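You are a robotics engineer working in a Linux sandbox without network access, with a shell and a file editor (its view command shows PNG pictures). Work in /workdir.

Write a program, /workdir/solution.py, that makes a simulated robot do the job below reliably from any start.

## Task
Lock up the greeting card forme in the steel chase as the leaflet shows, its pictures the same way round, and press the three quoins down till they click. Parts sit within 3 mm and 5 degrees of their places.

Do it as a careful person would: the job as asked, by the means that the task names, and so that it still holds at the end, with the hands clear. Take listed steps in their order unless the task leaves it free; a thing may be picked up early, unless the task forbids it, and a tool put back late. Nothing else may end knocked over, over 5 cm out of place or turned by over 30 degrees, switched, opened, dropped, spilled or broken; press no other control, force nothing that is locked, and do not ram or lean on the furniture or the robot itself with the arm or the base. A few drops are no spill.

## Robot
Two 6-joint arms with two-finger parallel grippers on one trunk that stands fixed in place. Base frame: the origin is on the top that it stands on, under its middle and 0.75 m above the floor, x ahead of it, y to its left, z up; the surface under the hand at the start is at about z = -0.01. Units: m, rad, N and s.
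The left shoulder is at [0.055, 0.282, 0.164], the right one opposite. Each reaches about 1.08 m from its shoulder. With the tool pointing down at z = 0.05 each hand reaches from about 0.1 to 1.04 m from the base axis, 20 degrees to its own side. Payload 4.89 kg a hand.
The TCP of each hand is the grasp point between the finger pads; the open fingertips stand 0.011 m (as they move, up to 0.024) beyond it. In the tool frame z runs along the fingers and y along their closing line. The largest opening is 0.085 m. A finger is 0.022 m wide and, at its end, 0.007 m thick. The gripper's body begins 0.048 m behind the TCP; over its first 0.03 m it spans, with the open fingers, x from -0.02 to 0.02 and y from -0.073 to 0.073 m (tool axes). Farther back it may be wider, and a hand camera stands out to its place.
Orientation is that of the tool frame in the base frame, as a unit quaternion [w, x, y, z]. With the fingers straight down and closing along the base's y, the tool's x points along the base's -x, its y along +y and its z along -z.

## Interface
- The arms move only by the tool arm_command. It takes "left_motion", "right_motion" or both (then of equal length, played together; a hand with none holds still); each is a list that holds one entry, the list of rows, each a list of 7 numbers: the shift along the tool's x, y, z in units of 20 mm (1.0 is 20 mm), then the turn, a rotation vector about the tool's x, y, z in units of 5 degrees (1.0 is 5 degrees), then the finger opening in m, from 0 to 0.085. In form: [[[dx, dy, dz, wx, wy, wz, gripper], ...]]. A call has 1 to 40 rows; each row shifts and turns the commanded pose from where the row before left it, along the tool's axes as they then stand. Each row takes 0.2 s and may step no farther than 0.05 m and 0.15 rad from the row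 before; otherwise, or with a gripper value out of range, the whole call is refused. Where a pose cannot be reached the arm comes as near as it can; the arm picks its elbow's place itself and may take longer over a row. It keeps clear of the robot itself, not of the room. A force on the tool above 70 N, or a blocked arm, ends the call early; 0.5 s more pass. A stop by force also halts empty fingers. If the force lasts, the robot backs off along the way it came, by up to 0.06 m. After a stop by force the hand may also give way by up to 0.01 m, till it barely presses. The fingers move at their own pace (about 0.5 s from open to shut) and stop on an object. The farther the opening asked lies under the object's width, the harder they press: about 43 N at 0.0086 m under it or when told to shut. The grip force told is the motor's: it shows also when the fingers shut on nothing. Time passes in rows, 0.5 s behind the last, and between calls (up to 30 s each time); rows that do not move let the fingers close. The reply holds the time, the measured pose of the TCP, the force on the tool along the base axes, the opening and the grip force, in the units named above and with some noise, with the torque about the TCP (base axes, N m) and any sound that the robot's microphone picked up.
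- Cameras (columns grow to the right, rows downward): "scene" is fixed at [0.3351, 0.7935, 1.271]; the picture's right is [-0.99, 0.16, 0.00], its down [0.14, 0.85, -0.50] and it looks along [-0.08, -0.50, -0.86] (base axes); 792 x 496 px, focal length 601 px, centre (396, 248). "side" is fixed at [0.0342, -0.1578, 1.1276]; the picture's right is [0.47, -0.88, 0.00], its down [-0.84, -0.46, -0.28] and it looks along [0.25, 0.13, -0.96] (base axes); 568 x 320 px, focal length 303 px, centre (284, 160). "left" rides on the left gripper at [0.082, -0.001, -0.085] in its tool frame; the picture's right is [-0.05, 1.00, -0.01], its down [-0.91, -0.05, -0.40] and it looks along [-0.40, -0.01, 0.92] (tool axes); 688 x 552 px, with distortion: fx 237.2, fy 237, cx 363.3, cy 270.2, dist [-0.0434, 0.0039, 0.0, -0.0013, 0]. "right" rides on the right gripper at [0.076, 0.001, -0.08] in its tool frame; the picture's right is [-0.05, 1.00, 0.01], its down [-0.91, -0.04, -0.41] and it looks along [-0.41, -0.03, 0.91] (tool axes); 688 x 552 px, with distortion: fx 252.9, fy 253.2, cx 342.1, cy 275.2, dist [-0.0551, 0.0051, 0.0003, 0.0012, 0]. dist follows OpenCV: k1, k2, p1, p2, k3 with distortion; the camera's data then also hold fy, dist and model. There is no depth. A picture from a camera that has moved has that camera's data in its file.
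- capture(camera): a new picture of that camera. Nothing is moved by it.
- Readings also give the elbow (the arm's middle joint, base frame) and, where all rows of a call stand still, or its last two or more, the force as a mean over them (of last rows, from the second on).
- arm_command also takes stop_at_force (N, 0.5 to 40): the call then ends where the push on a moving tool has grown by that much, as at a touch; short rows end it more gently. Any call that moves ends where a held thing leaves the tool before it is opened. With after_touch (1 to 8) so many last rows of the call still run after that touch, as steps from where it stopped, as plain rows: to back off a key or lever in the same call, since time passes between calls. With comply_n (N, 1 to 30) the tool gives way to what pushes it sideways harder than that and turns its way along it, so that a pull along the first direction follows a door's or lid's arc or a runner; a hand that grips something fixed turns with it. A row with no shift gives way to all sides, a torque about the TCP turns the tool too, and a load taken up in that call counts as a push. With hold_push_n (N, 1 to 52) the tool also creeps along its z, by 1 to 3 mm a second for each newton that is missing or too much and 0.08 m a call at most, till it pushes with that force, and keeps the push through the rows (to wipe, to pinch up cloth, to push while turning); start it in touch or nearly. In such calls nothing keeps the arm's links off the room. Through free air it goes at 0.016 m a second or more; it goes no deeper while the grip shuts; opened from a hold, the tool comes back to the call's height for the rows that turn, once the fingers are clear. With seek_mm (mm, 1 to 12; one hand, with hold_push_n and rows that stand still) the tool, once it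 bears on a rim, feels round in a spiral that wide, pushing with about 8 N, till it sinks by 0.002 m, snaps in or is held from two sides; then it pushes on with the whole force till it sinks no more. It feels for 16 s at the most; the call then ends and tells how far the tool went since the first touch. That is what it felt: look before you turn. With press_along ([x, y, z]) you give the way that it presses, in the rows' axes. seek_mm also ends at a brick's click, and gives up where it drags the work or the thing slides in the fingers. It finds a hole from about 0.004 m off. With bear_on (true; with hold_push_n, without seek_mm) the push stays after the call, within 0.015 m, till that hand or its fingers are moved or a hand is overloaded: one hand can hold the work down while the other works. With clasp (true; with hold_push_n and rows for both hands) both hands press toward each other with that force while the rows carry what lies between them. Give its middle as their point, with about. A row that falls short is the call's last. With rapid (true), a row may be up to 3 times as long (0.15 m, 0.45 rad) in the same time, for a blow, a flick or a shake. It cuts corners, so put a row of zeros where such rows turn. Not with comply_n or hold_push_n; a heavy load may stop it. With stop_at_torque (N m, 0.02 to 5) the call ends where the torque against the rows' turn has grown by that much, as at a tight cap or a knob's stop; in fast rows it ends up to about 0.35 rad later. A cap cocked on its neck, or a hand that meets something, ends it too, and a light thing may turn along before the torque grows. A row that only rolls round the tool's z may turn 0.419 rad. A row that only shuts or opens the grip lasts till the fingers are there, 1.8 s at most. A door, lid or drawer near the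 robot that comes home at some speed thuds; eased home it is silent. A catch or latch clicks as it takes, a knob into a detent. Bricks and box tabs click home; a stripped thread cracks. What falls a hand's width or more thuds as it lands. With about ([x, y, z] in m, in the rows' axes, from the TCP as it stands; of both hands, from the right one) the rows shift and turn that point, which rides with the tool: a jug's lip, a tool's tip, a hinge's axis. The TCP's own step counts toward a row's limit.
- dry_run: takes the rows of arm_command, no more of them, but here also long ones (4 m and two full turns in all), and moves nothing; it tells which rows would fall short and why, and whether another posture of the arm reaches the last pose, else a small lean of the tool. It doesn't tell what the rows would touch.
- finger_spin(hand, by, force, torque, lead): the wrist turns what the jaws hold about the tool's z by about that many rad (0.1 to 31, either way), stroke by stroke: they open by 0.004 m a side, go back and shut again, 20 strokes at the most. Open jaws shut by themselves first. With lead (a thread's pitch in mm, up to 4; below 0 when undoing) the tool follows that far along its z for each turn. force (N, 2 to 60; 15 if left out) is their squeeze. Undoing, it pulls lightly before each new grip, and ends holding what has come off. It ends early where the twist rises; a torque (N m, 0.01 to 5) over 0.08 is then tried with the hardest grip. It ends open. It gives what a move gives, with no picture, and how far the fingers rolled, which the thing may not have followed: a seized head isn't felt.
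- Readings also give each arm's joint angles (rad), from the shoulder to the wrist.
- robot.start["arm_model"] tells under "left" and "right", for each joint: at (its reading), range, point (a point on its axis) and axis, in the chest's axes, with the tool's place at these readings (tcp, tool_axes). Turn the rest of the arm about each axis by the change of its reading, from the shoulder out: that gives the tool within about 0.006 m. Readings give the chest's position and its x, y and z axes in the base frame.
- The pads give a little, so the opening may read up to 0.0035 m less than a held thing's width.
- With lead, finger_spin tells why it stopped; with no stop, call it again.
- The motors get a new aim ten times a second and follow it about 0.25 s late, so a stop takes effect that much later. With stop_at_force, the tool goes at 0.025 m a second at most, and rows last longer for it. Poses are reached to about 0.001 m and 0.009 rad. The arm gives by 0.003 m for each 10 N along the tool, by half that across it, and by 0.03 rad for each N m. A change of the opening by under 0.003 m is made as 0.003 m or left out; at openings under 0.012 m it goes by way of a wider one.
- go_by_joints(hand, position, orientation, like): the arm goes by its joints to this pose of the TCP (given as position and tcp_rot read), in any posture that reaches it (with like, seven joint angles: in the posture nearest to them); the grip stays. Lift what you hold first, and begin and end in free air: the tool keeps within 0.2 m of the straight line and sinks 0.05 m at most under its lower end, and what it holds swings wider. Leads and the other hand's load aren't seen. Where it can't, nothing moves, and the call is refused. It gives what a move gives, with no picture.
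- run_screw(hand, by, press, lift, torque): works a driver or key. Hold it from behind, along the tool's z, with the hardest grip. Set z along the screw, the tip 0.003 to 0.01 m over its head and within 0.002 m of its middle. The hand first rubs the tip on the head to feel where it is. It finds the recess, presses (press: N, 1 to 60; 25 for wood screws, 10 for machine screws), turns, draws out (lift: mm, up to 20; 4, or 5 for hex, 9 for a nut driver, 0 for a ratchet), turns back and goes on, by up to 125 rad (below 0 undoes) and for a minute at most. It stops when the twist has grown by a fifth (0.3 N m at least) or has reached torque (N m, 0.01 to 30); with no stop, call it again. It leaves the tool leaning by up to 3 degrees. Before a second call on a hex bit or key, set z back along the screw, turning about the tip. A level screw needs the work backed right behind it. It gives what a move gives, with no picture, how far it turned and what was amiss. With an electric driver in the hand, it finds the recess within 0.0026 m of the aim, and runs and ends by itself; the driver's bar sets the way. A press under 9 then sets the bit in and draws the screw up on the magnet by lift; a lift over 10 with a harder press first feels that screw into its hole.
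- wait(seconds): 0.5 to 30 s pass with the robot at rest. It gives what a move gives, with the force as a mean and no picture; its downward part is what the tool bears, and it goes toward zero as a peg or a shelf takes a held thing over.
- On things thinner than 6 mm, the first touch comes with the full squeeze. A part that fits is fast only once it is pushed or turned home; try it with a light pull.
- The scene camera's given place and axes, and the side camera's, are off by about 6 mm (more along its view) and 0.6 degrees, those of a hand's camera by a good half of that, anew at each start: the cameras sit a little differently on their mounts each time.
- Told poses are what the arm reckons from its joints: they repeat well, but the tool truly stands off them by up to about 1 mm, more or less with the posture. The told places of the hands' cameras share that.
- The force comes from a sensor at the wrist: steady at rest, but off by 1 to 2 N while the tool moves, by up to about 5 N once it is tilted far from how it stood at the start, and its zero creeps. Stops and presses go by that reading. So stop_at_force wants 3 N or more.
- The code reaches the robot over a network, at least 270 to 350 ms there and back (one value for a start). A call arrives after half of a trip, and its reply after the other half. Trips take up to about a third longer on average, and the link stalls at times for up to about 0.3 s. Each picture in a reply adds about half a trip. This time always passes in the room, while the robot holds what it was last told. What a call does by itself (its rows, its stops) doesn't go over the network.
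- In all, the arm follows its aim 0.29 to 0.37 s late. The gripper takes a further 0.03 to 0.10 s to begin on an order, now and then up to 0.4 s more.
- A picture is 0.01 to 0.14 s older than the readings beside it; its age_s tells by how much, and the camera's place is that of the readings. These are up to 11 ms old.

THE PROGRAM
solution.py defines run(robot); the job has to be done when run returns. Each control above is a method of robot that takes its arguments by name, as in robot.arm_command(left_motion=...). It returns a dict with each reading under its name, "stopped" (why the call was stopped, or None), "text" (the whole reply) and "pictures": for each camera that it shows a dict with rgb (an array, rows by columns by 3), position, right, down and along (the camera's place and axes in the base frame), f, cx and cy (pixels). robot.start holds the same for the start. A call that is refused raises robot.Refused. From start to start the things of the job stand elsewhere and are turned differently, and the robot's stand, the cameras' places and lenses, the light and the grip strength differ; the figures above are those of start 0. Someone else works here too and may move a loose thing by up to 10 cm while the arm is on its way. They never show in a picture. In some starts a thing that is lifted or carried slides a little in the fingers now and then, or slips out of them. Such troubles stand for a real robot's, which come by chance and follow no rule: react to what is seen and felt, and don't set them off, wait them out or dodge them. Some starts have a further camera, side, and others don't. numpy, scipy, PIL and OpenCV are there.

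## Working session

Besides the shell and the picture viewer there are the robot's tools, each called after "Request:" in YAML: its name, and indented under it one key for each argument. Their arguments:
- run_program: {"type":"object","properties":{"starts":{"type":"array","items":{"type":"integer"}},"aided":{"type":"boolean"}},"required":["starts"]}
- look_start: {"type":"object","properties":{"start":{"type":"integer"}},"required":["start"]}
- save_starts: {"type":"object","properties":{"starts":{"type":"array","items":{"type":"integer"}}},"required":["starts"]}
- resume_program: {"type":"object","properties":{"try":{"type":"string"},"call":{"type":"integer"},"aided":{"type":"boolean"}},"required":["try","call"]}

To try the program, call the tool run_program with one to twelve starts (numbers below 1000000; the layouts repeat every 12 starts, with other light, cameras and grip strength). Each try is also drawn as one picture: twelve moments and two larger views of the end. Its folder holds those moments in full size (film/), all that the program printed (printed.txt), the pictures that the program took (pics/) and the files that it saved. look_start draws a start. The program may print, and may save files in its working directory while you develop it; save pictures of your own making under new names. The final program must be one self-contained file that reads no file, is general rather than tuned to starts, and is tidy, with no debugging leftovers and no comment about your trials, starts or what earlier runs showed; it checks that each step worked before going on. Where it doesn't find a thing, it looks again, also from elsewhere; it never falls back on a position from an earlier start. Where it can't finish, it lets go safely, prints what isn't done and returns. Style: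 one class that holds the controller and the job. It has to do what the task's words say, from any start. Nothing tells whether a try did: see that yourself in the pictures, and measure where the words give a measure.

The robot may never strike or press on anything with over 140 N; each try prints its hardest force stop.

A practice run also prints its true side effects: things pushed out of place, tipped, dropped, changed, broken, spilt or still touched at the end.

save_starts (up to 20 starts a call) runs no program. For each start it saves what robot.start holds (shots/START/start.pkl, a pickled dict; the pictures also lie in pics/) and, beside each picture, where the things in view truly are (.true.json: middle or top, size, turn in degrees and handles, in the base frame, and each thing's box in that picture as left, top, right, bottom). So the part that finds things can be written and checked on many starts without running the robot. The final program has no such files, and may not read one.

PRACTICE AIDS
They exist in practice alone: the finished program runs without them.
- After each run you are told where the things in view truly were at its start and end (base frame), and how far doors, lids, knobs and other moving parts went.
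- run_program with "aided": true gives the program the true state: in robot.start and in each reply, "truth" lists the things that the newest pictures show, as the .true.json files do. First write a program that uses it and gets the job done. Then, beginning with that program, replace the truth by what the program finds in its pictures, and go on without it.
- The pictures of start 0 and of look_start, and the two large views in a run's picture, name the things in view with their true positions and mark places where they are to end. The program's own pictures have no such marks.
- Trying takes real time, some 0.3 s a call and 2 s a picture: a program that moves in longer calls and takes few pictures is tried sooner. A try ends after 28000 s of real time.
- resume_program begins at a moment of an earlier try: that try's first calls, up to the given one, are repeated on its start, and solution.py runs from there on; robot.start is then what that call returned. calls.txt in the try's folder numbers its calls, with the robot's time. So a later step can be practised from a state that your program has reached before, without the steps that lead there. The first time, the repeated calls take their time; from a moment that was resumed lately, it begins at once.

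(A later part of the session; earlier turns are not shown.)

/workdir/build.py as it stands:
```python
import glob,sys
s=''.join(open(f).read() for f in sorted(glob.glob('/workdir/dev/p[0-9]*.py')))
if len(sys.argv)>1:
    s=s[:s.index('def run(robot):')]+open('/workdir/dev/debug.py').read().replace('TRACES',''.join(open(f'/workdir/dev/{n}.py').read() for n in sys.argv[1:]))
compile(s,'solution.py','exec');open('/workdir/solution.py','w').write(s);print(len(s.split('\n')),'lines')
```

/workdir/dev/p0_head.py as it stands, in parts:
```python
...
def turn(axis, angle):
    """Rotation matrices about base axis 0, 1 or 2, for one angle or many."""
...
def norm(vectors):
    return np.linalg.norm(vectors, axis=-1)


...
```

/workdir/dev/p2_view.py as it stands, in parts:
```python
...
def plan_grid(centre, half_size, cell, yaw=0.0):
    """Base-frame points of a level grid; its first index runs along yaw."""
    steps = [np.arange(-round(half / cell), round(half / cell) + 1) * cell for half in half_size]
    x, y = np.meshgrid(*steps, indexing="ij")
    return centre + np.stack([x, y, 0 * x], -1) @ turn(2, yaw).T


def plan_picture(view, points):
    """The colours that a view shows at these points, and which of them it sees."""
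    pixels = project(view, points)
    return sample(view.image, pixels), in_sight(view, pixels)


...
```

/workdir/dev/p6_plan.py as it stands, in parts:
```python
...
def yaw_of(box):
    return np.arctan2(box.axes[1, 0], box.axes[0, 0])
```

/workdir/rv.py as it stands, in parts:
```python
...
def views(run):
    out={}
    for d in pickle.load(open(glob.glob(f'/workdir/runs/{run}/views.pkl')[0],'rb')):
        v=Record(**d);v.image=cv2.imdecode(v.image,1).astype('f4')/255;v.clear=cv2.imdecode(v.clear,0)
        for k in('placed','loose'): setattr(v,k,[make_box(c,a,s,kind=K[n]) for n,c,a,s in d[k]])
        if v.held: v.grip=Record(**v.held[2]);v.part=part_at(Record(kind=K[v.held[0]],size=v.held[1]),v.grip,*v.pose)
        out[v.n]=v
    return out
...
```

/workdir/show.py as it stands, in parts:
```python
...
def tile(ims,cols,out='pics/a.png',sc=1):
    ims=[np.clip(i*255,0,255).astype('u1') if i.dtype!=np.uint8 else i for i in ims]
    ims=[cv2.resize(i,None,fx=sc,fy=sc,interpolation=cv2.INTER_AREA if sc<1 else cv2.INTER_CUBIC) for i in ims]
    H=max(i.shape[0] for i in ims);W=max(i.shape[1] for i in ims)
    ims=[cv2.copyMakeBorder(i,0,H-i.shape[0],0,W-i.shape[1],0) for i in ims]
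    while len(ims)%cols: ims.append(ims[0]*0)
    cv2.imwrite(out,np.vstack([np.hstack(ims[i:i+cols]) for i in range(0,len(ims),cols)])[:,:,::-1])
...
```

```bash
cd /workdir && cat rv.py show.py; ls runs | tr '\n' ' '
```

```text
from show import *
K={k.name:k for k in KINDS}
def views(run):
    out={}
    for d in pickle.load(open(glob.glob(f'/workdir/runs/{run}/views.pkl')[0],'rb')):
        v=Record(**d);v.image=cv2.imdecode(v.image,1).astype('f4')/255;v.clear=cv2.imdecode(v.clear,0)
        for k in('placed','loose'): setattr(v,k,[make_box(c,a,s,kind=K[n]) for n,c,a,s in d[k]])
        if v.held: v.grip=Record(**v.held[2]);v.part=part_at(Record(kind=K[v.held[0]],size=v.held[1]),v.grip,*v.pose)
        out[v.n]=v
    return out
def crop(v,centre,r,boxes=(),px=300,text=''):
    c=project(v,centre);r=int(r*v.lens[0,0]/norm(centre-v.position));k=px/(2*r+1)
    im=v.image*(0.7+0.3*v.clear[...,None])/v.white.mean()*0.5;im=cv2.resize(cv2.getRectSubPix(np.clip(im*255,0,255).astype('u1'),(2*r+1,)*2,tuple(c)),(px,px),interpolation=cv2.INTER_CUBIC)
    for b,col in zip(boxes,itertools.cycle([(0,255,255),(255,0,255),(255,255,0)])):
        for i,u in enumerate(project(v,corners_of(b))): cv2.circle(im,tuple(((u-c)*k+px/2).astype(int)),1+i%2,col,-1)
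    cv2.putText(im,f'{v.n} {text}',(2,12),0,0.42,(255,255,0));return im
from ds import *
def tile(ims,cols,out='pics/a.png',sc=1):
    ims=[np.clip(i*255,0,255).astype('u1') if i.dtype!=np.uint8 else i for i in ims]
    ims=[cv2.resize(i,None,fx=sc,fy=sc,interpolation=cv2.INTER_AREA if sc<1 else cv2.INTER_CUBIC) for i in ims]
    H=max(i.shape[0] for i in ims);W=max(i.shape[1] for i in ims)
    ims=[cv2.copyMakeBorder(i,0,H-i.shape[0],0,W-i.shape[1],0) for i in ims]
    while len(ims)%cols: ims.append(ims[0]*0)
    cv2.imwrite(out,np.vstack([np.hstack(ims[i:i+cols]) for i in range(0,len(ims),cols)])[:,:,::-1])
def masked(v):
    i=v.image.copy();e=cv2.morphologyEx(v.clear,cv2.MORPH_GRADIENT,np.ones((2,2),'u1'));i[e>0]=(1,0,1);return i[:440]
002_start4 003_start0 004_start0 005_start0 006_start0 007_start0 008_start0 008_start1 008_start10 008_start11 008_start2 008_start3 008_start4 008_start5 008_start6 008_start7 008_start8 008_start9 009_start6 010_start11 011_start0 011_start11 011_start3 011_start4 011_start5 011_start6 012_start11 013_start11 014_start16 014_start3 015_start3 016_start16 016_start20 016_start23 016_start3 016_start5 017_start0 017_start11 017_start14 017_start6 018_start14 018_start2 018_start26 018_start38 019_start2 020_start25 020_start27 020_start28 020_start29 020_start31 020_start32 020_start33 020_start34 020_start50 021_start27 
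```

```bash
cd /workdir && grep -n "def find_leaflet" -A32 dev/p5_parts.py; cat > t19.py <<'E'
from rv import *
ims=[]
for run in sorted(glob.glob('runs/020_*')):
    V=views(run[5:]);last=list(V.values())[-1];L=last.fixtures[0];c=last.chase
    best=None
    R=turn(2,yaw_of(L))@turn(1,np.radians(26)-np.pi/2)
    for v in V.values():
        if v.n>120: break
        G=L.centre*[1,1,0]+[0,0,0.13]+plan_grid(np.zeros(3),(0.17,0.26),0.01)@R.T
        im,seen=plan_picture(v,G);d=v.position-G.mean((0,1));q=seen.mean()**4*abs(d@R[:,2])/norm(d)**3
        if best is None or q>best[0]: best=q,v
    G=L.centre*[1,1,0]+[0,0,0.13]+plan_grid(np.zeros(3),(0.17,0.26),0.001)@R.T
    im=plan_picture(best[1],G)[0][::-1,::-1];ims.append(im/np.percentile(im,95))
tile(ims,3)
E
OMP_NUM_THREADS=1 python t19.py
```

```text
207:def find_leaflet(views, chase):
208-    """The leaflet on its easel beyond the chase, from the light edge at its foot, or None."""
209-    cell, best = 3 * MM, (0, None)
210-    for yaw in chase.yaw + np.radians(np.arange(-24, 25)):
211-        grid = plan_grid(chase.centre + turn(2, yaw) @ [0.26, 0, 0], (0.14, 0.5), cell, yaw)
212-        total, count = 0, 0
213-        for view in views:
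214-            image, seen = plan_picture(view, grid)
215-            light = np.log(image.mean(-1) + 0.01)
216-            both = seen[3:] & seen[:-3]
217-            total, count = total + np.clip(light[3:] - light[:-3], 0, 0.2) * both, count + both
218-        running = np.cumsum((total - 0.13 * count) / np.maximum(count, 1), 1)
219-        for cells in range(110, 170, 2):
220-            score = running[:, cells:] - running[:, :-cells]
221-            if score.max() > best[0]:
222-                row, column = np.unravel_index(score.argmax(), score.shape)
223-                best = (score.max(), grid[row + 1, column + cells // 2], yaw, cells * cell)
224-    if best[0] < 2:
225-        return None
226-    _, foot, yaw, width = best
227-    axes = turn(2, yaw) @ turn(1, np.radians(30))
228-    size = np.array([0.16, width + 0.016, 0.72 * width + 0.01])
229-    return make_box(foot + axes @ (size * [0.5, 0, 0.5]) - UP * BED_THICKNESS, axes, size)
230-
231-
232-def find_cartons(views, level, known):
233-    """Boxes round the large cardboard-coloured patches that no known thing explains."""
234-    cell, height = 5 * MM, 0.11
235-    grid = plan_grid(np.array([0.35, 0, level + 0.03]), (0.5, 0.8), cell)
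236-    votes, count = 0, 0
237-    for view in views:
238-        hsv, seen = colours(view, grid)
239-        seen &= ~behind(known, view.position, grid - (view.position - grid) * 0.1)
```

View /workdir/pics/a.png

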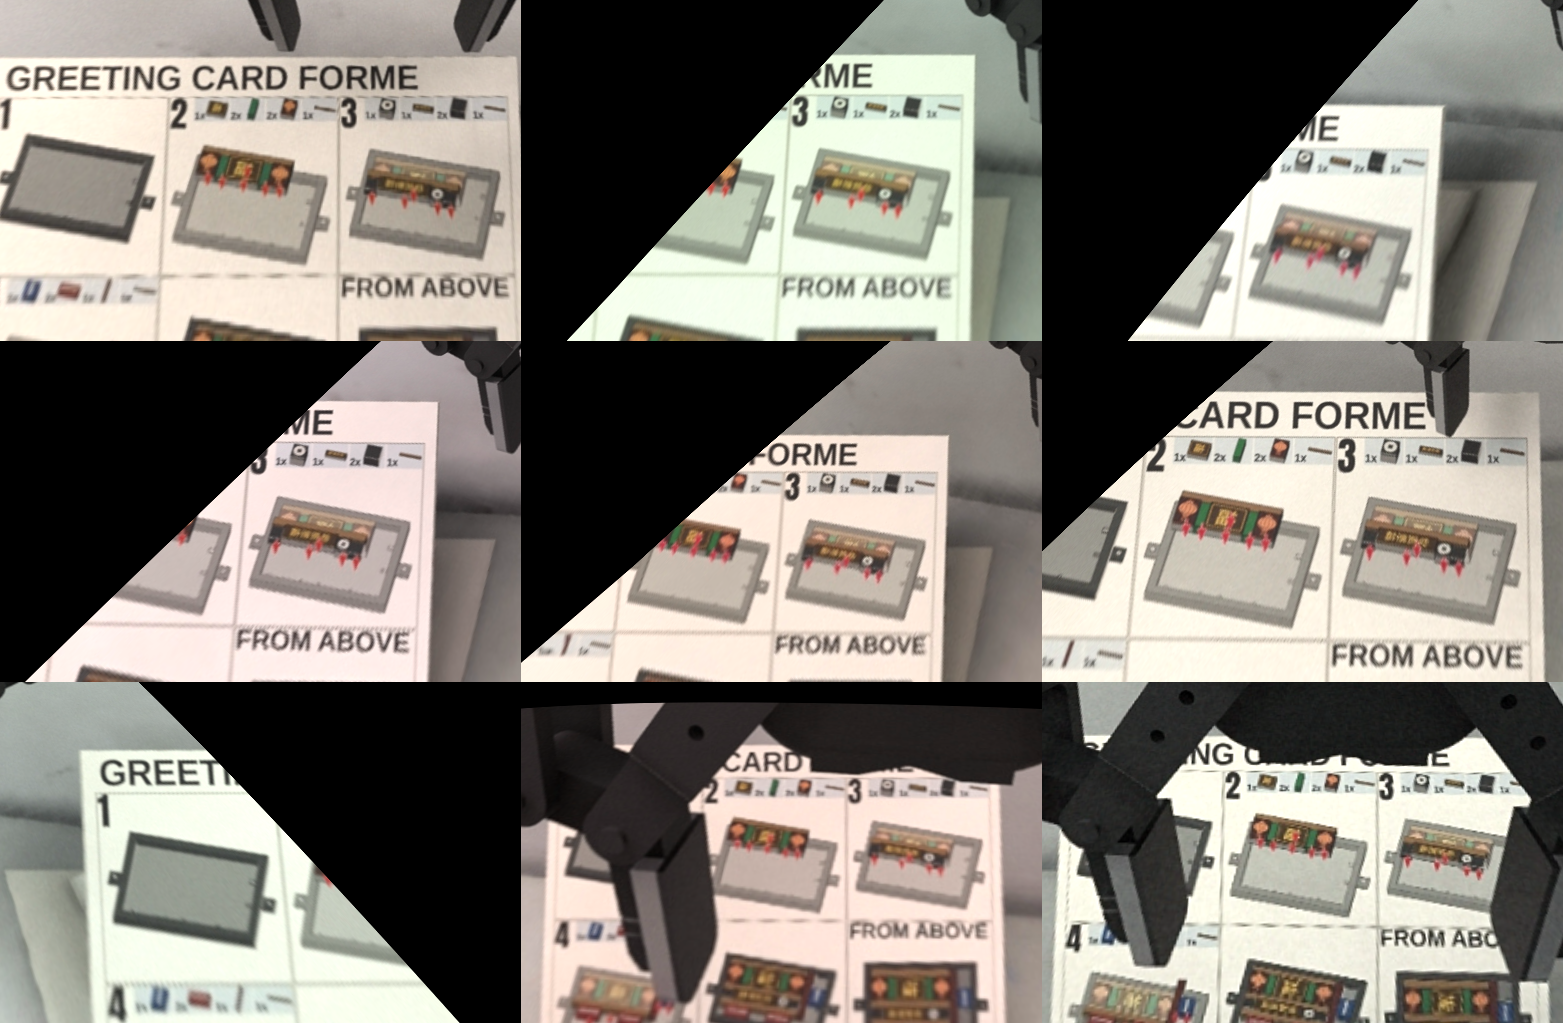

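```bash
cd /workdir && cp -r dev old/dev_ctx5a && python build.py traces
```

```text
2014 lines
```

Request:
run_program:
  starts: [100,101,102,103,104,105,106,107,108,109,110,111]

```text
start 100: the program ran to its end; ended at 1166 s after 458 calls; force stops 0; side effects: none; picture: runs/022_start100/film.png
truly, at the start (base frame, m): long wooden stick middle [0.307, 0.357, 0.007], turned 108.0 degrees; copper lantern die middle [0.334, -0.328, 0.01], turned -111.0 degrees; green spacer middle [0.473, 0.12, 0.008], turned -55.0 degrees; big brass die middle [0.371, -0.086, 0.01], turned 42.0 degrees; green spacer middle [0.397, 0.258, 0.008], turned -23.0 degrees; copper lantern die middle [0.267, -0.203, 0.01], turned 74.0 degrees; long wooden stick middle [0.407, 0.568, 0.007], turned -15.0 degrees; black quad middle [0.491, 0.416, 0.008], turned -36.0 degrees; long brass die middle [0.467, 0.066, 0.01], turned -168.0 degrees; small coin die middle [0.037, -0.112, 0.01], turned -129.0 degrees; black quad middle [0.305, -0.068, 0.008], turned 87.0 degrees; long wooden stick middle [0.093, 0.239, 0.007], turned 77.0 degrees; dark side stick middle [0.251, -0.116, 0.007], turned 80.0 degrees; red spring quoin middle [0.552, 0.199, 0.008], turned 86.0 degrees; red spring quoin middle [0.376, -0.198, 0.008], turned 170.0 degrees; blue spring quoin middle [0.187, 0.189, 0.008], turned 7.0 degrees
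truly, at the end (base frame, m): long wooden stick middle [0.369, 0.097, 0.011], turned 78.0 degrees; copper lantern die middle [0.325, 0.039, 0.015], turned -102.0 degrees; green spacer middle [0.33, 0.065, 0.012], turned -102.0 degrees; big brass die middle [0.338, 0.104, 0.015], turned -102.0 degrees; green spacer middle [0.346, 0.142, 0.012], turned -102.0 degrees; copper lantern die middle [0.351, 0.167, 0.015], turned -102.0 degrees; long wooden stick middle [0.268, 0.118, 0.011], turned 78.0 degrees; black quad middle [0.273, 0.044, 0.012], turned -102.0 degrees; long brass die middle [0.29, 0.125, 0.015], turned -102.0 degrees; small coin die middle [0.278, 0.067, 0.015], turned -102.0 degrees; black quad middle [0.302, 0.184, 0.012], turned -12.0 degrees; long wooden stick middle [0.307, 0.11, 0.011], turned -102.0 degrees; dark side stick middle [0.299, 0.018, 0.011], turned -102.0 degrees; red spring quoin middle [0.236, 0.077, 0.013], turned 79.0 degrees; red spring quoin middle [0.254, 0.163, 0.013], turned 78.0 degrees; blue spring quoin middle [0.295, -0.004, 0.013], turned 78.0 degrees
Not done: a black quad is not seen at its place
calls 458 pictures 97 cpu 142 clock 1166.2

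start 101: the program ran to its end; ended at 1324 s after 490 calls; force stops 0; side effects: none; picture: runs/022_start101/film.png
truly, at the start (base frame, m): long wooden stick middle [0.261, 0.172, 0.004], turned -95.0 degrees; copper lantern die middle [0.373, -0.293, 0.007], turned 100.0 degrees; green spacer middle [0.221, -0.296, 0.005], turned -11.0 degrees; big brass die middle [0.279, -0.242, 0.007], turned -5.0 degrees; green spacer middle [0.125, 0.18, 0.005], turned 116.0 degrees; copper lantern die middle [0.331, 0.305, 0.007], turned -180.0 degrees; long wooden stick middle [0.181, 0.305, 0.004], turned 98.0 degrees; black quad middle [0.204, -0.422, 0.005], turned 139.0 degrees; long brass die middle [0.02, -0.214, 0.007], turned -8.0 degrees; small coin die middle [0.516, -0.025, 0.007], turned -36.0 degrees; black quad middle [0.394, -0.104, 0.005], turned 160.0 degrees; long wooden stick middle [0.408, 0.128, 0.004], turned -32.0 degrees; dark side stick middle [0.186, -0.021, 0.004], turned -166.0 degrees; red spring quoin middle [0.4, -0.483, 0.005], turned -148.0 degrees; red spring quoin middle [0.132, -0.13, 0.005], turned 77.0 degrees; blue spring quoin middle [0.479, -0.055, 0.005], turned -124.0 degrees
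truly, at the end (base frame, m): long wooden stick middle [0.361, -0.053, 0.008], turned 83.0 degrees; copper lantern die middle [0.34, 0.012, 0.011], turned -97.0 degrees; green spacer middle [0.337, -0.012, 0.009], turned -97.0 degrees; big brass die middle [0.332, -0.049, 0.011], turned -97.0 degrees; green spacer middle [0.327, -0.086, 0.009], turned 83.0 degrees; copper lantern die middle [0.324, -0.11, 0.011], turned -97.0 degrees; long wooden stick middle [0.303, -0.046, 0.008], turned 83.0 degrees; black quad middle [0.276, -0.109, 0.009], turned -7.0 degrees; long brass die middle [0.286, -0.032, 0.011], turned -97.0 degrees; small coin die middle [0.279, -0.087, 0.011], turned -97.0 degrees; black quad middle [0.293, 0.023, 0.009], turned 83.0 degrees; long wooden stick middle [0.266, -0.041, 0.008], turned -97.0 degrees; dark side stick middle [0.302, -0.132, 0.008], turned -97.0 degrees; red spring quoin middle [0.239, -0.081, 0.01], turned -98.0 degrees; red spring quoin middle [0.25, 0.001, 0.01], turned -97.0 degrees; blue spring quoin middle [0.299, -0.152, 0.01], turned 83.0 degrees
The forme is locked up and all three quoins have clicked.
calls 490 pictures 111 cpu 169 clock 1323.5

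start 102: the program ran to its end; ended at 1182 s after 456 calls; force stops 0; side effects: none; picture: runs/022_start102/film.png
truly, at the start (base frame, m): long wooden stick middle [0.15, -0.094, -0.001], turned -106.0 degrees; copper lantern die middle [0.134, 0.185, 0.002], turned 176.0 degrees; green spacer middle [0.278, -0.285, 0.0], turned 120.0 degrees; big brass die middle [0.35, -0.456, 0.002], turned -37.0 degrees; green spacer middle [0.204, -0.268, 0.0], turned 95.0 degrees; copper lantern die middle [0.319, 0.156, 0.002], turned 115.0 degrees; long wooden stick middle [0.415, 0.284, -0.001], turned -93.0 degrees; black quad middle [0.463, -0.097, 0.0], turned -116.0 degrees; long brass die middle [0.37, -0.227, 0.002], turned 68.0 degrees; small coin die middle [0.447, -0.347, 0.002], turned -107.0 degrees; black quad middle [0.465, -0.202, 0.0], turned 14.0 degrees; long wooden stick middle [0.332, 0.349, -0.001], turned -53.0 degrees; dark side stick middle [0.456, 0.071, -0.001], turned 163.0 degrees; red spring quoin middle [0.441, -0.022, 0.0], turned 174.0 degrees; red spring quoin middle [0.457, -0.405, 0.0], turned -67.0 degrees; blue spring quoin middle [0.41, 0.139, 0.0], turned -95.0 degrees
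truly, at the end (base frame, m): long wooden stick middle [0.367, -0.03, 0.003], turned 93.0 degrees; copper lantern die middle [0.341, -0.094, 0.006], turned -87.0 degrees; green spacer middle [0.335, 0.006, 0.004], turned 93.0 degrees; big brass die middle [0.337, -0.031, 0.006], turned -87.0 degrees; green spacer middle [0.339, -0.069, 0.004], turned 93.0 degrees; copper lantern die middle [0.334, 0.031, 0.006], turned -87.0 degrees; long wooden stick middle [0.27, -0.036, 0.003], turned 93.0 degrees; black quad middle [0.285, 0.034, 0.004], turned -177.0 degrees; long brass die middle [0.288, -0.023, 0.006], turned -87.0 degrees; small coin die middle [0.291, -0.08, 0.006], turned -87.0 degrees; black quad middle [0.292, -0.102, 0.004], turned 3.0 degrees; long wooden stick middle [0.307, -0.034, 0.003], turned -87.0 degrees; dark side stick middle [0.322, -0.12, 0.003], turned 93.0 degrees; red spring quoin middle [0.246, 0.003, 0.004], turned 94.0 degrees; red spring quoin middle [0.25, -0.081, 0.004], turned -87.0 degrees; blue spring quoin middle [0.324, -0.141, 0.004], turned 93.0 degrees
The forme is locked up and all three quoins have clicked.
calls 456 pictures 87 cpu 150 clock 1182.1

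start 103: the program ran to its end; ended at 1291 s after 496 calls; force stops 0; side effects: none; picture: runs/022_start103/film.png
truly, at the start (base frame, m): long wooden stick middle [0.342, 0.251, -0.001], turned 85.0 degrees; copper lantern die middle [0.117, 0.101, 0.002], turned 92.0 degrees; green spacer middle [0.138, -0.113, 0.0], turned 33.0 degrees; big brass die middle [0.092, 0.295, 0.002], turned -129.0 degrees; green spacer middle [0.03, 0.193, 0.0], turned 12.0 degrees; copper lantern die middle [0.241, -0.518, 0.002], turned -28.0 degrees; long wooden stick middle [0.185, 0.243, -0.001], turned -98.0 degrees; black quad middle [0.186, -0.328, 0.0], turned 144.0 degrees; long brass die middle [0.225, 0.154, 0.002], turned 88.0 degrees; small coin die middle [0.237, -0.399, 0.002], turned -149.0 degrees; black quad middle [0.392, 0.039, 0.0], turned 136.0 degrees; long wooden stick middle [0.448, 0.224, -0.001], turned 131.0 degrees; dark side stick middle [0.363, -0.207, -0.001], turned 121.0 degrees; red spring quoin middle [0.318, -0.307, 0.0], turned 113.0 degrees; red spring quoin middle [0.249, 0.282, 0.0], turned -61.0 degrees; blue spring quoin middle [0.182, -0.207, 0.0], turned -92.0 degrees
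truly, at the end (base frame, m): long wooden stick middle [0.225, -0.032, 0.004], turned -91.0 degrees; copper lantern die middle [0.296, 0.033, 0.007], turned -91.0 degrees; green spacer middle [0.296, 0.008, 0.005], turned -91.0 degrees; big brass die middle [0.295, -0.032, 0.007], turned -91.0 degrees; green spacer middle [0.295, -0.072, 0.005], turned -91.0 degrees; copper lantern die middle [0.295, -0.097, 0.007], turned -91.0 degrees; long wooden stick middle [0.327, -0.033, 0.004], turned 89.0 degrees; black quad middle [0.243, -0.103, 0.005], turned 89.0 degrees; long brass die middle [0.244, -0.02, 0.007], turned -91.0 degrees; small coin die middle [0.244, -0.079, 0.007], turned 179.0 degrees; black quad middle [0.245, 0.04, 0.005], turned 89.0 degrees; long wooden stick middle [0.264, -0.032, 0.004], turned 89.0 degrees; dark side stick middle [0.274, -0.124, 0.004], turned 89.0 degrees; red spring quoin middle [0.202, 0.01, 0.005], turned 89.0 degrees; red spring quoin middle [0.201, -0.078, 0.005], turned -91.0 degrees; blue spring quoin middle [0.274, -0.146, 0.005], turned 89.0 degrees
The forme is locked up and all three quoins have clicked.
calls 496 pictures 103 cpu 185 clock 1291.3

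start 104: the program ran to its end; ended at 1381 s after 504 calls; force stops 2, the hardest at 145 N; side effects: none; picture: runs/022_start104/film.png
truly, at the start (base frame, m): long wooden stick middle [0.045, -0.109, 0.0], turned -144.0 degrees; copper lantern die middle [0.411, -0.286, 0.004], turned 171.0 degrees; green spacer middle [0.322, -0.441, 0.001], turned -85.0 degrees; big brass die middle [0.374, -0.582, 0.004], turned 26.0 degrees; green spacer middle [0.407, -0.349, 0.001], turned -168.0 degrees; copper lantern die middle [0.392, -0.144, 0.004], turned 5.0 degrees; long wooden stick middle [0.164, 0.082, 0.0], turned -33.0 degrees; black quad middle [0.098, -0.306, 0.001], turned 165.0 degrees; long brass die middle [0.339, -0.351, 0.004], turned 142.0 degrees; small coin die middle [0.208, -0.364, 0.004], turned 123.0 degrees; black quad middle [0.229, -0.437, 0.001], turned -169.0 degrees; long wooden stick middle [0.271, 0.133, 0.0], turned 94.0 degrees; dark side stick middle [0.173, -0.199, 0.0], turned -173.0 degrees; red spring quoin middle [0.226, 0.344, 0.002], turned -108.0 degrees; red spring quoin middle [0.463, 0.045, 0.002], turned 59.0 degrees; blue spring quoin middle [0.346, 0.119, 0.002], turned -174.0 degrees
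truly, at the end (base frame, m): long wooden stick middle [0.246, -0.131, 0.005], turned -85.0 degrees; copper lantern die middle [0.321, -0.187, 0.008], turned -85.0 degrees; green spacer middle [0.311, -0.085, 0.006], turned -85.0 degrees; big brass die middle [0.315, -0.124, 0.008], turned -85.0 degrees; green spacer middle [0.318, -0.162, 0.006], turned 95.0 degrees; copper lantern die middle [0.309, -0.061, 0.008], turned -85.0 degrees; long wooden stick middle [0.284, -0.127, 0.005], turned -85.0 degrees; black quad middle [0.272, -0.198, 0.006], turned -175.0 degrees; long brass die middle [0.264, -0.117, 0.008], turned -85.0 degrees; small coin die middle [0.269, -0.175, 0.008], turned 95.0 degrees; black quad middle [0.259, -0.06, 0.006], turned -175.0 degrees; long wooden stick middle [0.345, -0.121, 0.005], turned 95.0 degrees; dark side stick middle [0.303, -0.215, 0.005], turned -84.0 degrees; red spring quoin middle [0.228, -0.177, 0.006], turned -85.0 degrees; red spring quoin middle [0.22, -0.093, 0.006], turned -85.0 degrees; blue spring quoin middle [0.305, -0.236, 0.006], turned 96.0 degrees
The forme is locked up and all three quoins have clicked.
calls 504 pictures 103 cpu 148 clock 1381.1

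start 105: the program ran to its end; ended at 1244 s after 496 calls; force stops 0; side effects: none; picture: runs/022_start105/film.png
truly, at the start (base frame, m): long wooden stick middle [0.479, 0.3, 0.0], turned -4.0 degrees; copper lantern die middle [0.183, -0.356, 0.003], turned -121.0 degrees; green spacer middle [0.53, -0.253, 0.001], turned -173.0 degrees; big brass die middle [0.151, -0.223, 0.003], turned -91.0 degrees; green spacer middle [0.325, 0.154, 0.001], turned -123.0 degrees; copper lantern die middle [0.307, -0.221, 0.003], turned -109.0 degrees; long wooden stick middle [0.337, 0.458, 0.0], turned 142.0 degrees; black quad middle [0.325, 0.244, 0.001], turned -167.0 degrees; long brass die middle [0.354, -0.3, 0.003], turned 177.0 degrees; small coin die middle [0.12, 0.043, 0.003], turned 28.0 degrees; black quad middle [0.235, 0.101, 0.001], turned 124.0 degrees; long wooden stick middle [0.446, 0.169, 0.0], turned -68.0 degrees; dark side stick middle [0.196, 0.297, 0.0], turned 155.0 degrees; red spring quoin middle [0.376, -0.418, 0.001], turned 132.0 degrees; red spring quoin middle [0.478, -0.185, 0.001], turned 94.0 degrees; blue spring quoin middle [0.201, -0.432, 0.001], turned -161.0 degrees
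truly, at the end (base frame, m): long wooden stick middle [0.359, -0.02, 0.005], turned -91.0 degrees; copper lantern die middle [0.327, -0.084, 0.008], turned -91.0 degrees; green spacer middle [0.328, -0.058, 0.006], turned 89.0 degrees; big brass die middle [0.328, -0.019, 0.008], turned -91.0 degrees; green spacer middle [0.329, 0.02, 0.006], turned 89.0 degrees; copper lantern die middle [0.329, 0.046, 0.008], turned -91.0 degrees; long wooden stick middle [0.258, -0.019, 0.005], turned 89.0 degrees; black quad middle [0.278, 0.052, 0.006], turned 179.0 degrees; long brass die middle [0.277, -0.007, 0.008], turned -91.0 degrees; small coin die middle [0.277, -0.066, 0.008], turned -1.0 degrees; black quad middle [0.277, -0.09, 0.006], turned -1.0 degrees; long wooden stick middle [0.297, -0.019, 0.005], turned -91.0 degrees; dark side stick middle [0.307, -0.11, 0.005], turned 89.0 degrees; red spring quoin middle [0.234, -0.064, 0.006], turned 89.0 degrees; red spring quoin middle [0.235, 0.023, 0.006], turned 89.0 degrees; blue spring quoin middle [0.307, -0.132, 0.006], turned 89.0 degrees
The forme is locked up and all three quoins have clicked.
calls 496 pictures 108 cpu 144 clock 1243.7

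start 106: the simulator could not run this start; take another

start 107: the program ran to its end; ended at 1468 s after 525 calls; force stops 0; side effects: none; picture: runs/022_start107/film.png
truly, at the start (base frame, m): long wooden stick middle [0.352, 0.212, 0.003], turned -162.0 degrees; copper lantern die middle [0.146, 0.232, 0.006], turned 118.0 degrees; green spacer middle [0.108, -0.255, 0.004], turned 77.0 degrees; big brass die middle [0.442, -0.327, 0.006], turned -40.0 degrees; green spacer middle [0.197, -0.256, 0.004], turned -82.0 degrees; copper lantern die middle [0.301, -0.559, 0.006], turned -132.0 degrees; long wooden stick middle [0.343, 0.082, 0.003], turned -97.0 degrees; black quad middle [0.439, -0.103, 0.004], turned -119.0 degrees; long brass die middle [0.516, -0.276, 0.006], turned 72.0 degrees; small coin die middle [0.286, -0.274, 0.006], turned 179.0 degrees; black quad middle [0.344, -0.482, 0.004], turned -135.0 degrees; long wooden stick middle [0.165, 0.013, 0.003], turned 96.0 degrees; dark side stick middle [0.109, -0.11, 0.003], turned -17.0 degrees; red spring quoin middle [0.195, 0.144, 0.004], turned 48.0 degrees; red spring quoin middle [0.416, -0.206, 0.004], turned -107.0 degrees; blue spring quoin middle [0.434, 0.315, 0.004], turned 110.0 degrees
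truly, at the end (base frame, m): long wooden stick middle [0.297, -0.102, 0.007], turned 97.0 degrees; copper lantern die middle [0.32, -0.036, 0.01], turned -83.0 degrees; green spacer middle [0.323, -0.06, 0.008], turned -83.0 degrees; big brass die middle [0.327, -0.098, 0.01], turned -83.0 degrees; green spacer middle [0.332, -0.136, 0.008], turned -83.0 degrees; copper lantern die middle [0.334, -0.161, 0.01], turned -83.0 degrees; long wooden stick middle [0.357, -0.095, 0.007], turned 97.0 degrees; black quad middle [0.27, -0.036, 0.008], turned -173.0 degrees; long brass die middle [0.277, -0.093, 0.01], turned -83.0 degrees; small coin die middle [0.283, -0.15, 0.01], turned 7.0 degrees; black quad middle [0.286, -0.173, 0.008], turned -173.0 degrees; long wooden stick middle [0.259, -0.107, 0.007], turned -83.0 degrees; dark side stick middle [0.318, -0.189, 0.007], turned -83.0 degrees; red spring quoin middle [0.242, -0.153, 0.009], turned -83.0 degrees; red spring quoin middle [0.232, -0.069, 0.009], turned 96.0 degrees; blue spring quoin middle [0.32, -0.21, 0.009], turned 97.0 degrees
The forme is locked up and all three quoins have clicked.
calls 525 pictures 124 cpu 194 clock 1467.7

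start 108: the program ran to its end; ended at 1328 s after 478 calls; force stops 0; side effects: none; picture: runs/022_start108/film.png
truly, at the start (base frame, m): long wooden stick middle [0.185, 0.17, -0.001], turned 83.0 degrees; copper lantern die middle [0.237, -0.478, 0.002], turned -96.0 degrees; green spacer middle [0.459, -0.072, 0.0], turned 102.0 degrees; big brass die middle [0.296, -0.325, 0.002], turned -115.0 degrees; green spacer middle [0.229, 0.246, 0.0], turned 175.0 degrees; copper lantern die middle [0.375, -0.179, 0.002], turned -116.0 degrees; long wooden stick middle [0.444, 0.071, -0.001], turned -60.0 degrees; black quad middle [0.339, -0.368, 0.0], turned 80.0 degrees; long brass die middle [0.296, -0.216, 0.002], turned 149.0 degrees; small coin die middle [0.101, -0.001, 0.002], turned -111.0 degrees; black quad middle [0.195, -0.329, 0.0], turned -17.0 degrees; long wooden stick middle [0.226, 0.461, -0.001], turned -82.0 degrees; dark side stick middle [0.5, 0.323, -0.001], turned -74.0 degrees; red spring quoin middle [0.462, -0.325, 0.0], turned -135.0 degrees; red spring quoin middle [0.186, 0.298, 0.0], turned 2.0 degrees; blue spring quoin middle [0.488, -0.26, 0.0], turned 118.0 degrees
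truly, at the end (base frame, m): long wooden stick middle [0.369, 0.016, 0.004], turned -82.0 degrees; copper lantern die middle [0.347, -0.055, 0.007], turned -82.0 degrees; green spacer middle [0.343, -0.028, 0.005], turned 98.0 degrees; big brass die middle [0.337, 0.012, 0.007], turned -82.0 degrees; green spacer middle [0.331, 0.053, 0.005], turned 98.0 degrees; copper lantern die middle [0.327, 0.079, 0.007], turned -82.0 degrees; long wooden stick middle [0.265, 0.001, 0.004], turned -82.0 degrees; black quad middle [0.295, -0.068, 0.005], turned 8.0 degrees; long brass die middle [0.283, 0.017, 0.007], turned -82.0 degrees; small coin die middle [0.292, -0.044, 0.007], turned 98.0 degrees; black quad middle [0.274, 0.077, 0.005], turned -82.0 degrees; long wooden stick middle [0.305, 0.007, 0.004], turned 98.0 degrees; dark side stick middle [0.33, -0.085, 0.004], turned -82.0 degrees; red spring quoin middle [0.235, 0.04, 0.005], turned 97.0 degrees; red spring quoin middle [0.248, -0.049, 0.005], turned -82.0 degrees; blue spring quoin middle [0.333, -0.107, 0.005], turned 98.0 degrees
The forme is locked up and all three quoins have clicked.
calls 478 pictures 103 cpu 169 clock 1327.7

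start 109: the program ran to its end; ended at 1222 s after 459 calls; force stops 0; side effects: none; picture: runs/022_start109/film.png
truly, at the start (base frame, m): long wooden stick middle [0.242, -0.389, -0.001], turned 91.0 degrees; copper lantern die middle [0.402, -0.236, 0.002], turned 64.0 degrees; green spacer middle [0.133, -0.31, 0.0], turned 150.0 degrees; big brass die middle [0.004, -0.192, 0.002], turned 82.0 degrees; green spacer middle [-0.073, -0.347, 0.0], turned 118.0 degrees; copper lantern die middle [0.165, -0.361, 0.002], turned -126.0 degrees; long wooden stick middle [0.125, 0.011, -0.001], turned 64.0 degrees; black quad middle [0.349, 0.091, 0.0], turned 62.0 degrees; long brass die middle [0.511, 0.254, 0.002], turned 3.0 degrees; small coin die middle [0.15, 0.141, 0.002], turned 78.0 degrees; black quad middle [0.076, -0.107, 0.0], turned 119.0 degrees; long wooden stick middle [0.545, 0.128, -0.001], turned -168.0 degrees; dark side stick middle [0.261, 0.126, -0.001], turned 151.0 degrees; red spring quoin middle [0.249, 0.289, 0.0], turned 76.0 degrees; red spring quoin middle [0.362, -0.293, 0.0], turned 18.0 degrees; blue spring quoin middle [0.084, -0.193, 0.0], turned -13.0 degrees
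truly, at the end (base frame, m): long wooden stick middle [0.238, -0.111, 0.004], turned 75.0 degrees; copper lantern die middle [0.283, -0.058, 0.007], turned -105.0 degrees; green spacer middle [0.277, -0.082, 0.005], turned 75.0 degrees; big brass die middle [0.267, -0.119, 0.007], turned -105.0 degrees; green spacer middle [0.258, -0.155, 0.005], turned 75.0 degrees; copper lantern die middle [0.251, -0.179, 0.007], turned -105.0 degrees; long wooden stick middle [0.297, -0.127, 0.004], turned -105.0 degrees; black quad middle [0.237, -0.04, 0.005], turned -15.0 degrees; long brass die middle [0.222, -0.095, 0.007], turned -105.0 degrees; small coin die middle [0.208, -0.151, 0.007], turned 75.0 degrees; black quad middle [0.202, -0.173, 0.005], turned 75.0 degrees; long wooden stick middle [0.201, -0.102, 0.004], turned 75.0 degrees; dark side stick middle [0.226, -0.2, 0.004], turned 76.0 degrees; red spring quoin middle [0.168, -0.139, 0.005], turned -104.0 degrees; red spring quoin middle [0.189, -0.057, 0.005], turned -105.0 degrees; blue spring quoin middle [0.221, -0.22, 0.005], turned -105.0 degrees
The forme is locked up and all three quoins have clicked.
calls 459 pictures 97 cpu 166 clock 1222.0

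start 110: the program ran to its end; ended at 3820 s after 1654 calls; force stops 0; side effects: none; picture: runs/022_start110/film.png
truly, at the start (base frame, m): long wooden stick middle [0.203, 0.23, 0.002], turned -68.0 degrees; copper lantern die middle [0.226, 0.4, 0.005], turned 102.0 degrees; green spacer middle [0.313, -0.276, 0.003], turned 49.0 degrees; big brass die middle [0.108, -0.298, 0.005], turned -53.0 degrees; green spacer middle [0.362, -0.217, 0.003], turned 68.0 degrees; copper lantern die middle [0.256, -0.203, 0.005], turned -119.0 degrees; long wooden stick middle [0.389, 0.181, 0.002], turned 166.0 degrees; black quad middle [0.15, 0.371, 0.003], turned 103.0 degrees; long brass die middle [0.075, -0.176, 0.005], turned 144.0 degrees; small coin die middle [0.333, -0.456, 0.005], turned 157.0 degrees; black quad middle [0.387, -0.153, 0.003], turned 144.0 degrees; long wooden stick middle [0.346, 0.403, 0.002], turned 41.0 degrees; dark side stick middle [0.254, 0.263, 0.002], turned -1.0 degrees; red spring quoin middle [0.065, 0.276, 0.003], turned 50.0 degrees; red spring quoin middle [0.382, 0.106, 0.003], turned -93.0 degrees; blue spring quoin middle [0.418, -0.022, 0.003], turned 84.0 degrees
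truly, at the end (base frame, m): long wooden stick middle [0.338, 0.015, 0.007], turned -84.0 degrees; copper lantern die middle [0.315, -0.051, 0.01], turned -84.0 degrees; green spacer middle [0.304, 0.051, 0.008], turned -84.0 degrees; big brass die middle [0.308, 0.012, 0.01], turned -84.0 degrees; green spacer middle [0.312, -0.026, 0.008], turned -84.0 degrees; copper lantern die middle [0.301, 0.075, 0.01], turned -84.0 degrees; long wooden stick middle [0.277, 0.009, 0.007], turned 96.0 degrees; black quad middle [0.15, 0.371, 0.003], turned 103.0 degrees; long brass die middle [0.075, -0.176, 0.005], turned 144.0 degrees; small coin die middle [0.333, -0.456, 0.005], turned 157.0 degrees; black quad middle [0.387, -0.153, 0.003], turned 144.0 degrees; long wooden stick middle [0.346, 0.403, 0.002], turned 41.0 degrees; dark side stick middle [0.254, 0.263, 0.002], turned -1.0 degrees; red spring quoin middle [0.065, 0.276, 0.003], turned 50.0 degrees; red spring quoin middle [0.382, 0.106, 0.003], turned -93.0 degrees; blue spring quoin middle [0.418, -0.022, 0.003], turned 84.0 degrees
Not done: the black quad could not be placed; 9 parts are not placed and the forme is not locked
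calls 1654 pictures 548 cpu 461 clock 3819.6

start 111: the program ran to its end; ended at 1325 s after 474 calls; force stops 0; side effects: none; picture: runs/022_start111/film.png
truly, at the start (base frame, m): long wooden stick middle [0.406, 0.143, 0.002], turned -111.0 degrees; copper lantern die middle [0.22, -0.321, 0.005], turned -1.0 degrees; green spacer middle [0.45, 0.046, 0.003], turned 22.0 degrees; big brass die middle [-0.001, -0.229, 0.005], turned 74.0 degrees; green spacer middle [0.328, 0.026, 0.003], turned -61.0 degrees; copper lantern die middle [0.363, -0.292, 0.005], turned 130.0 degrees; long wooden stick middle [0.172, 0.288, 0.002], turned -158.0 degrees; black quad middle [0.329, -0.402, 0.003], turned 130.0 degrees; long brass die middle [0.263, -0.489, 0.005], turned 103.0 degrees; small coin die middle [0.448, -0.508, 0.005], turned -50.0 degrees; black quad middle [0.312, 0.36, 0.003], turned -145.0 degrees; long wooden stick middle [0.432, 0.321, 0.002], turned 111.0 degrees; dark side stick middle [0.154, -0.017, 0.002], turned -44.0 degrees; red spring quoin middle [0.154, -0.494, 0.003], turned -158.0 degrees; red spring quoin middle [0.2, 0.178, 0.003], turned 87.0 degrees; blue spring quoin middle [0.139, -0.168, 0.003], turned -27.0 degrees
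truly, at the end (base frame, m): long wooden stick middle [0.347, -0.113, 0.007], turned 89.0 degrees; copper lantern die middle [0.315, -0.175, 0.01], turned -91.0 degrees; green spacer middle [0.316, -0.15, 0.008], turned -91.0 degrees; big brass die middle [0.316, -0.112, 0.01], turned -91.0 degrees; green spacer middle [0.317, -0.074, 0.008], turned -91.0 degrees; copper lantern die middle [0.318, -0.049, 0.01], turned -91.0 degrees; long wooden stick middle [0.248, -0.111, 0.007], turned 89.0 degrees; black quad middle [0.269, -0.042, 0.008], turned 89.0 degrees; long brass die middle [0.267, -0.1, 0.01], turned -91.0 degrees; small coin die middle [0.266, -0.157, 0.01], turned -1.0 degrees; black quad middle [0.266, -0.18, 0.008], turned 179.0 degrees; long wooden stick middle [0.286, -0.112, 0.007], turned 89.0 degrees; dark side stick middle [0.295, -0.2, 0.007], turned 89.0 degrees; red spring quoin middle [0.225, -0.155, 0.008], turned -91.0 degrees; red spring quoin middle [0.227, -0.07, 0.008], turned -91.0 degrees; blue spring quoin middle [0.294, -0.221, 0.008], turned -91.0 degrees
The forme is locked up and all three quoins have clicked.
calls 474 pictures 92 cpu 131 clock 1324.6
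```

```bash
cd /workdir && grep -nE "REPLY|FAILED|LOST" runs/022_start104/log.txt | cut -c1-330 | head -20
```

```text
131: 471 REPLY None [] []
133: 476 REPLY stopped in row 5 (right hand): the force on the tool passed its limit at 106 N (the readings are from after the stop); the commanded pose is now the measured one ['snap'] []
136: 480 REPLY None [] []
138: 484 REPLY stopped in row 5 (right hand): the force on the tool passed its limit at 145 N (the readings are from after the stop); the commanded pose is now the measured one ['snap'] []
141: 488 REPLY None [] []
143: 493 REPLY None ['snap'] []
```

```bash
cd /workdir && grep -v REPLY runs/022_start110/log.txt | awk '($1<=70) || ($1>=225 && $1<=420)' | cut -c1-190 | head -60
```

```text
  20 l calibrate [276.5, -12.9, -1.3] yaw 6.08 scale 0.9681 score 0.95 n 7 (7s)
  44 r calibrate [277.5, -12.7, -1.1] yaw 6.25 scale 0.9690 score 0.93 n 7 (7s)
  50 r survey [('big die', [108.2, -297.7], 0.31), ('long die', [75.5, -176.2], 0.35), ('black quad', [388.3, -152.2], 0.36)] n=16 fixtures 3 (77s)
  52 r look_closely long stick True [203.2, 229.9, 2.0] score 0.94 cost 1.5 (4s)
  56 r pick True open-width -0.1 rolled False 
  60 r lower short -0.1 
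  64 r measure True score 0.67 sight 0.65 at [45.7, 17.1] yaw -0.1 
  69 r push 0 True [0.9, -4.3] 
 225 l locate exam big die at [91.0, -274.6, 5.0] up [0. 0. 1.] e0.28 c0.90 f0.93 n5 (3s)
 225 l look_closely big die True [91.0, -274.6, 5.0] score 1.20 cost 2.5 (4s)
 228 l pick False open-width 20.3 rolled False 
 238 l locate exam big die at [90.8, -274.8, 5.5] up [-0. -0.  1.] e0.28 c0.90 f0.95 n5 (3s)
 238 l look_closely big die True [90.8, -274.8, 5.5] score 1.21 cost 2.7 (4s)
 242 l pick True open-width -0.1 rolled False 
 245 l lower short -0.1 
 249 l measure True score 0.95 sight 1.00 at [28.4, -0.1] yaw 0.2 
 253 l push 1 True [-4.5, 1.9] 
 257 l push 0 True [1.0, 1.9] 
 259 l measure True score 0.95 sight 1.00 at [32.9, 21.9] yaw 0.3 
 259 l seat 3 True [-0.0, 0.6] 
 270 l locate exam green spacer at [361.3, -217.6, 3.0] up [0. 0. 1.] e0.60 c0.91 f0.50 n5 
 270 l look_closely green spacer True [361.3, -217.6, 3.0] score 1.31 cost 1.5 
 275 l pick True open-width -0.1 rolled False 
 278 l lower short 0.2 
 282 l measure True score 0.87 sight 1.00 at [28.6, -41.1] yaw 0.1 
 286 l push 1 True [-4.3, 2.2] 
 290 l push 0 True [1.0, 2.2] 
 292 l measure True score 0.67 sight 0.75 at [33.3, -16.5] yaw 0.5 
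 292 l seat 4 True [0.4, 0.9] 
 294 l look_closely lantern die True [226.2, 400.1, 5.0] score 0.94 cost 3.5 
 298 l pick True open-width -0.3 rolled False 
 301 l lower short 0.7 
 305 l measure True score 0.93 sight 1.00 at [29.5, -63.7] yaw 0.1 
 309 l push 1 True [-3.4, 2.5] 
 313 l push 0 True [1.1, 2.5] 
 315 l measure True score 0.95 sight 1.00 at [33.3, -41.4] yaw 0.4 
 315 l seat 5 True [0.4, 1.2] 
 317 l look_closely long stick True [389.0, 180.5, 2.0] score 0.96 cost 1.5 
 321 l pick True open-width -0.1 rolled False 
 324 l lower short -0.9 
 328 l measure True score 0.67 sight 0.75 at [-21.2, 17.1] yaw 0.2 
 332 l push 0 True [1.6, -4.2] 
 337 l push 1 True [1.6, 0.8] 
 339 l measure True score 0.95 sight 0.92 at [2.3, 21.6] yaw 0.1 
 339 l seat 6 True [0.4, 0.3] 
 339 l plan_move REST black quad turns 0 swing 0.0 to [340.8, 279.7, 2.9] 
 354 l locate exam black quad at [150.0, 370.9, 2.6] up [-0.  0.  1.] e0.40 c0.61 f0.50 n5 
 354 l look_closely black quad True [150.0, 370.9, 2.6] score 0.96 cost 8.7 (5s)
 354 l plan_move REST black quad turns 0 swing 0.0 to [328.5, 250.7, 2.9] 
 355 l travel FAILED [-0.29  0.24  0.24  0.63  0.44 -0.52] got [-0.15  0.26  0.25  0.61  0.37 -0.44] 
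 355 l pick False open-width 27.6 rolled False 
 355 l plan_move REST black quad turns 0 swing 0.0 to [324.0, 259.7, 2.9] 
 368 l locate exam black quad at [150.0, 371.1, 2.6] up [-0.  0.  1.] e0.41 c0.61 f0.50 n5 
 368 l look_closely black quad True [150.0, 371.1, 2.6] score 0.97 cost 7.7 
 368 l plan_move REST black quad turns 0 swing 0.0 to [326.7, 285.6, 2.9] 
 369 l travel FAILED [-0.29  0.24  0.24  0.63  0.44 -0.53] got [-0.41  0.26  0.25  0.57  0.4  -0.55] 
 369 l pick False open-width 27.6 rolled False 
 369 l plan_move REST black quad turns 0 swing 0.0 to [325.5, 270.6, 2.9] 
 383 l locate exam black quad at [150.0, 370.7, 3.1] up [-0. -0.  1.] e0.41 c0.62 f0.50 n5 
 383 l look_closely black quad True [150.0, 370.7, 3.1] score 0.97 cost 7.7 
```

```bash
cd /workdir && grep -v REPLY runs/022_start100/log.txt | tail -8 | cut -c1-190
```

```text
 433 r press True 
 435 r touch_top 1.2 
 437 r press True 
 439 r touch_top 0.1 
 441 r press True 
 453 r measure False score 0.77 sight 1.00 at [-17.1, 93.9] yaw -0.1 
 455 r measure True score 0.90 sight 1.00 at [-17.0, 34.0] yaw 0.4 
 455 r shifted SHIFTED [7] (3s)
```

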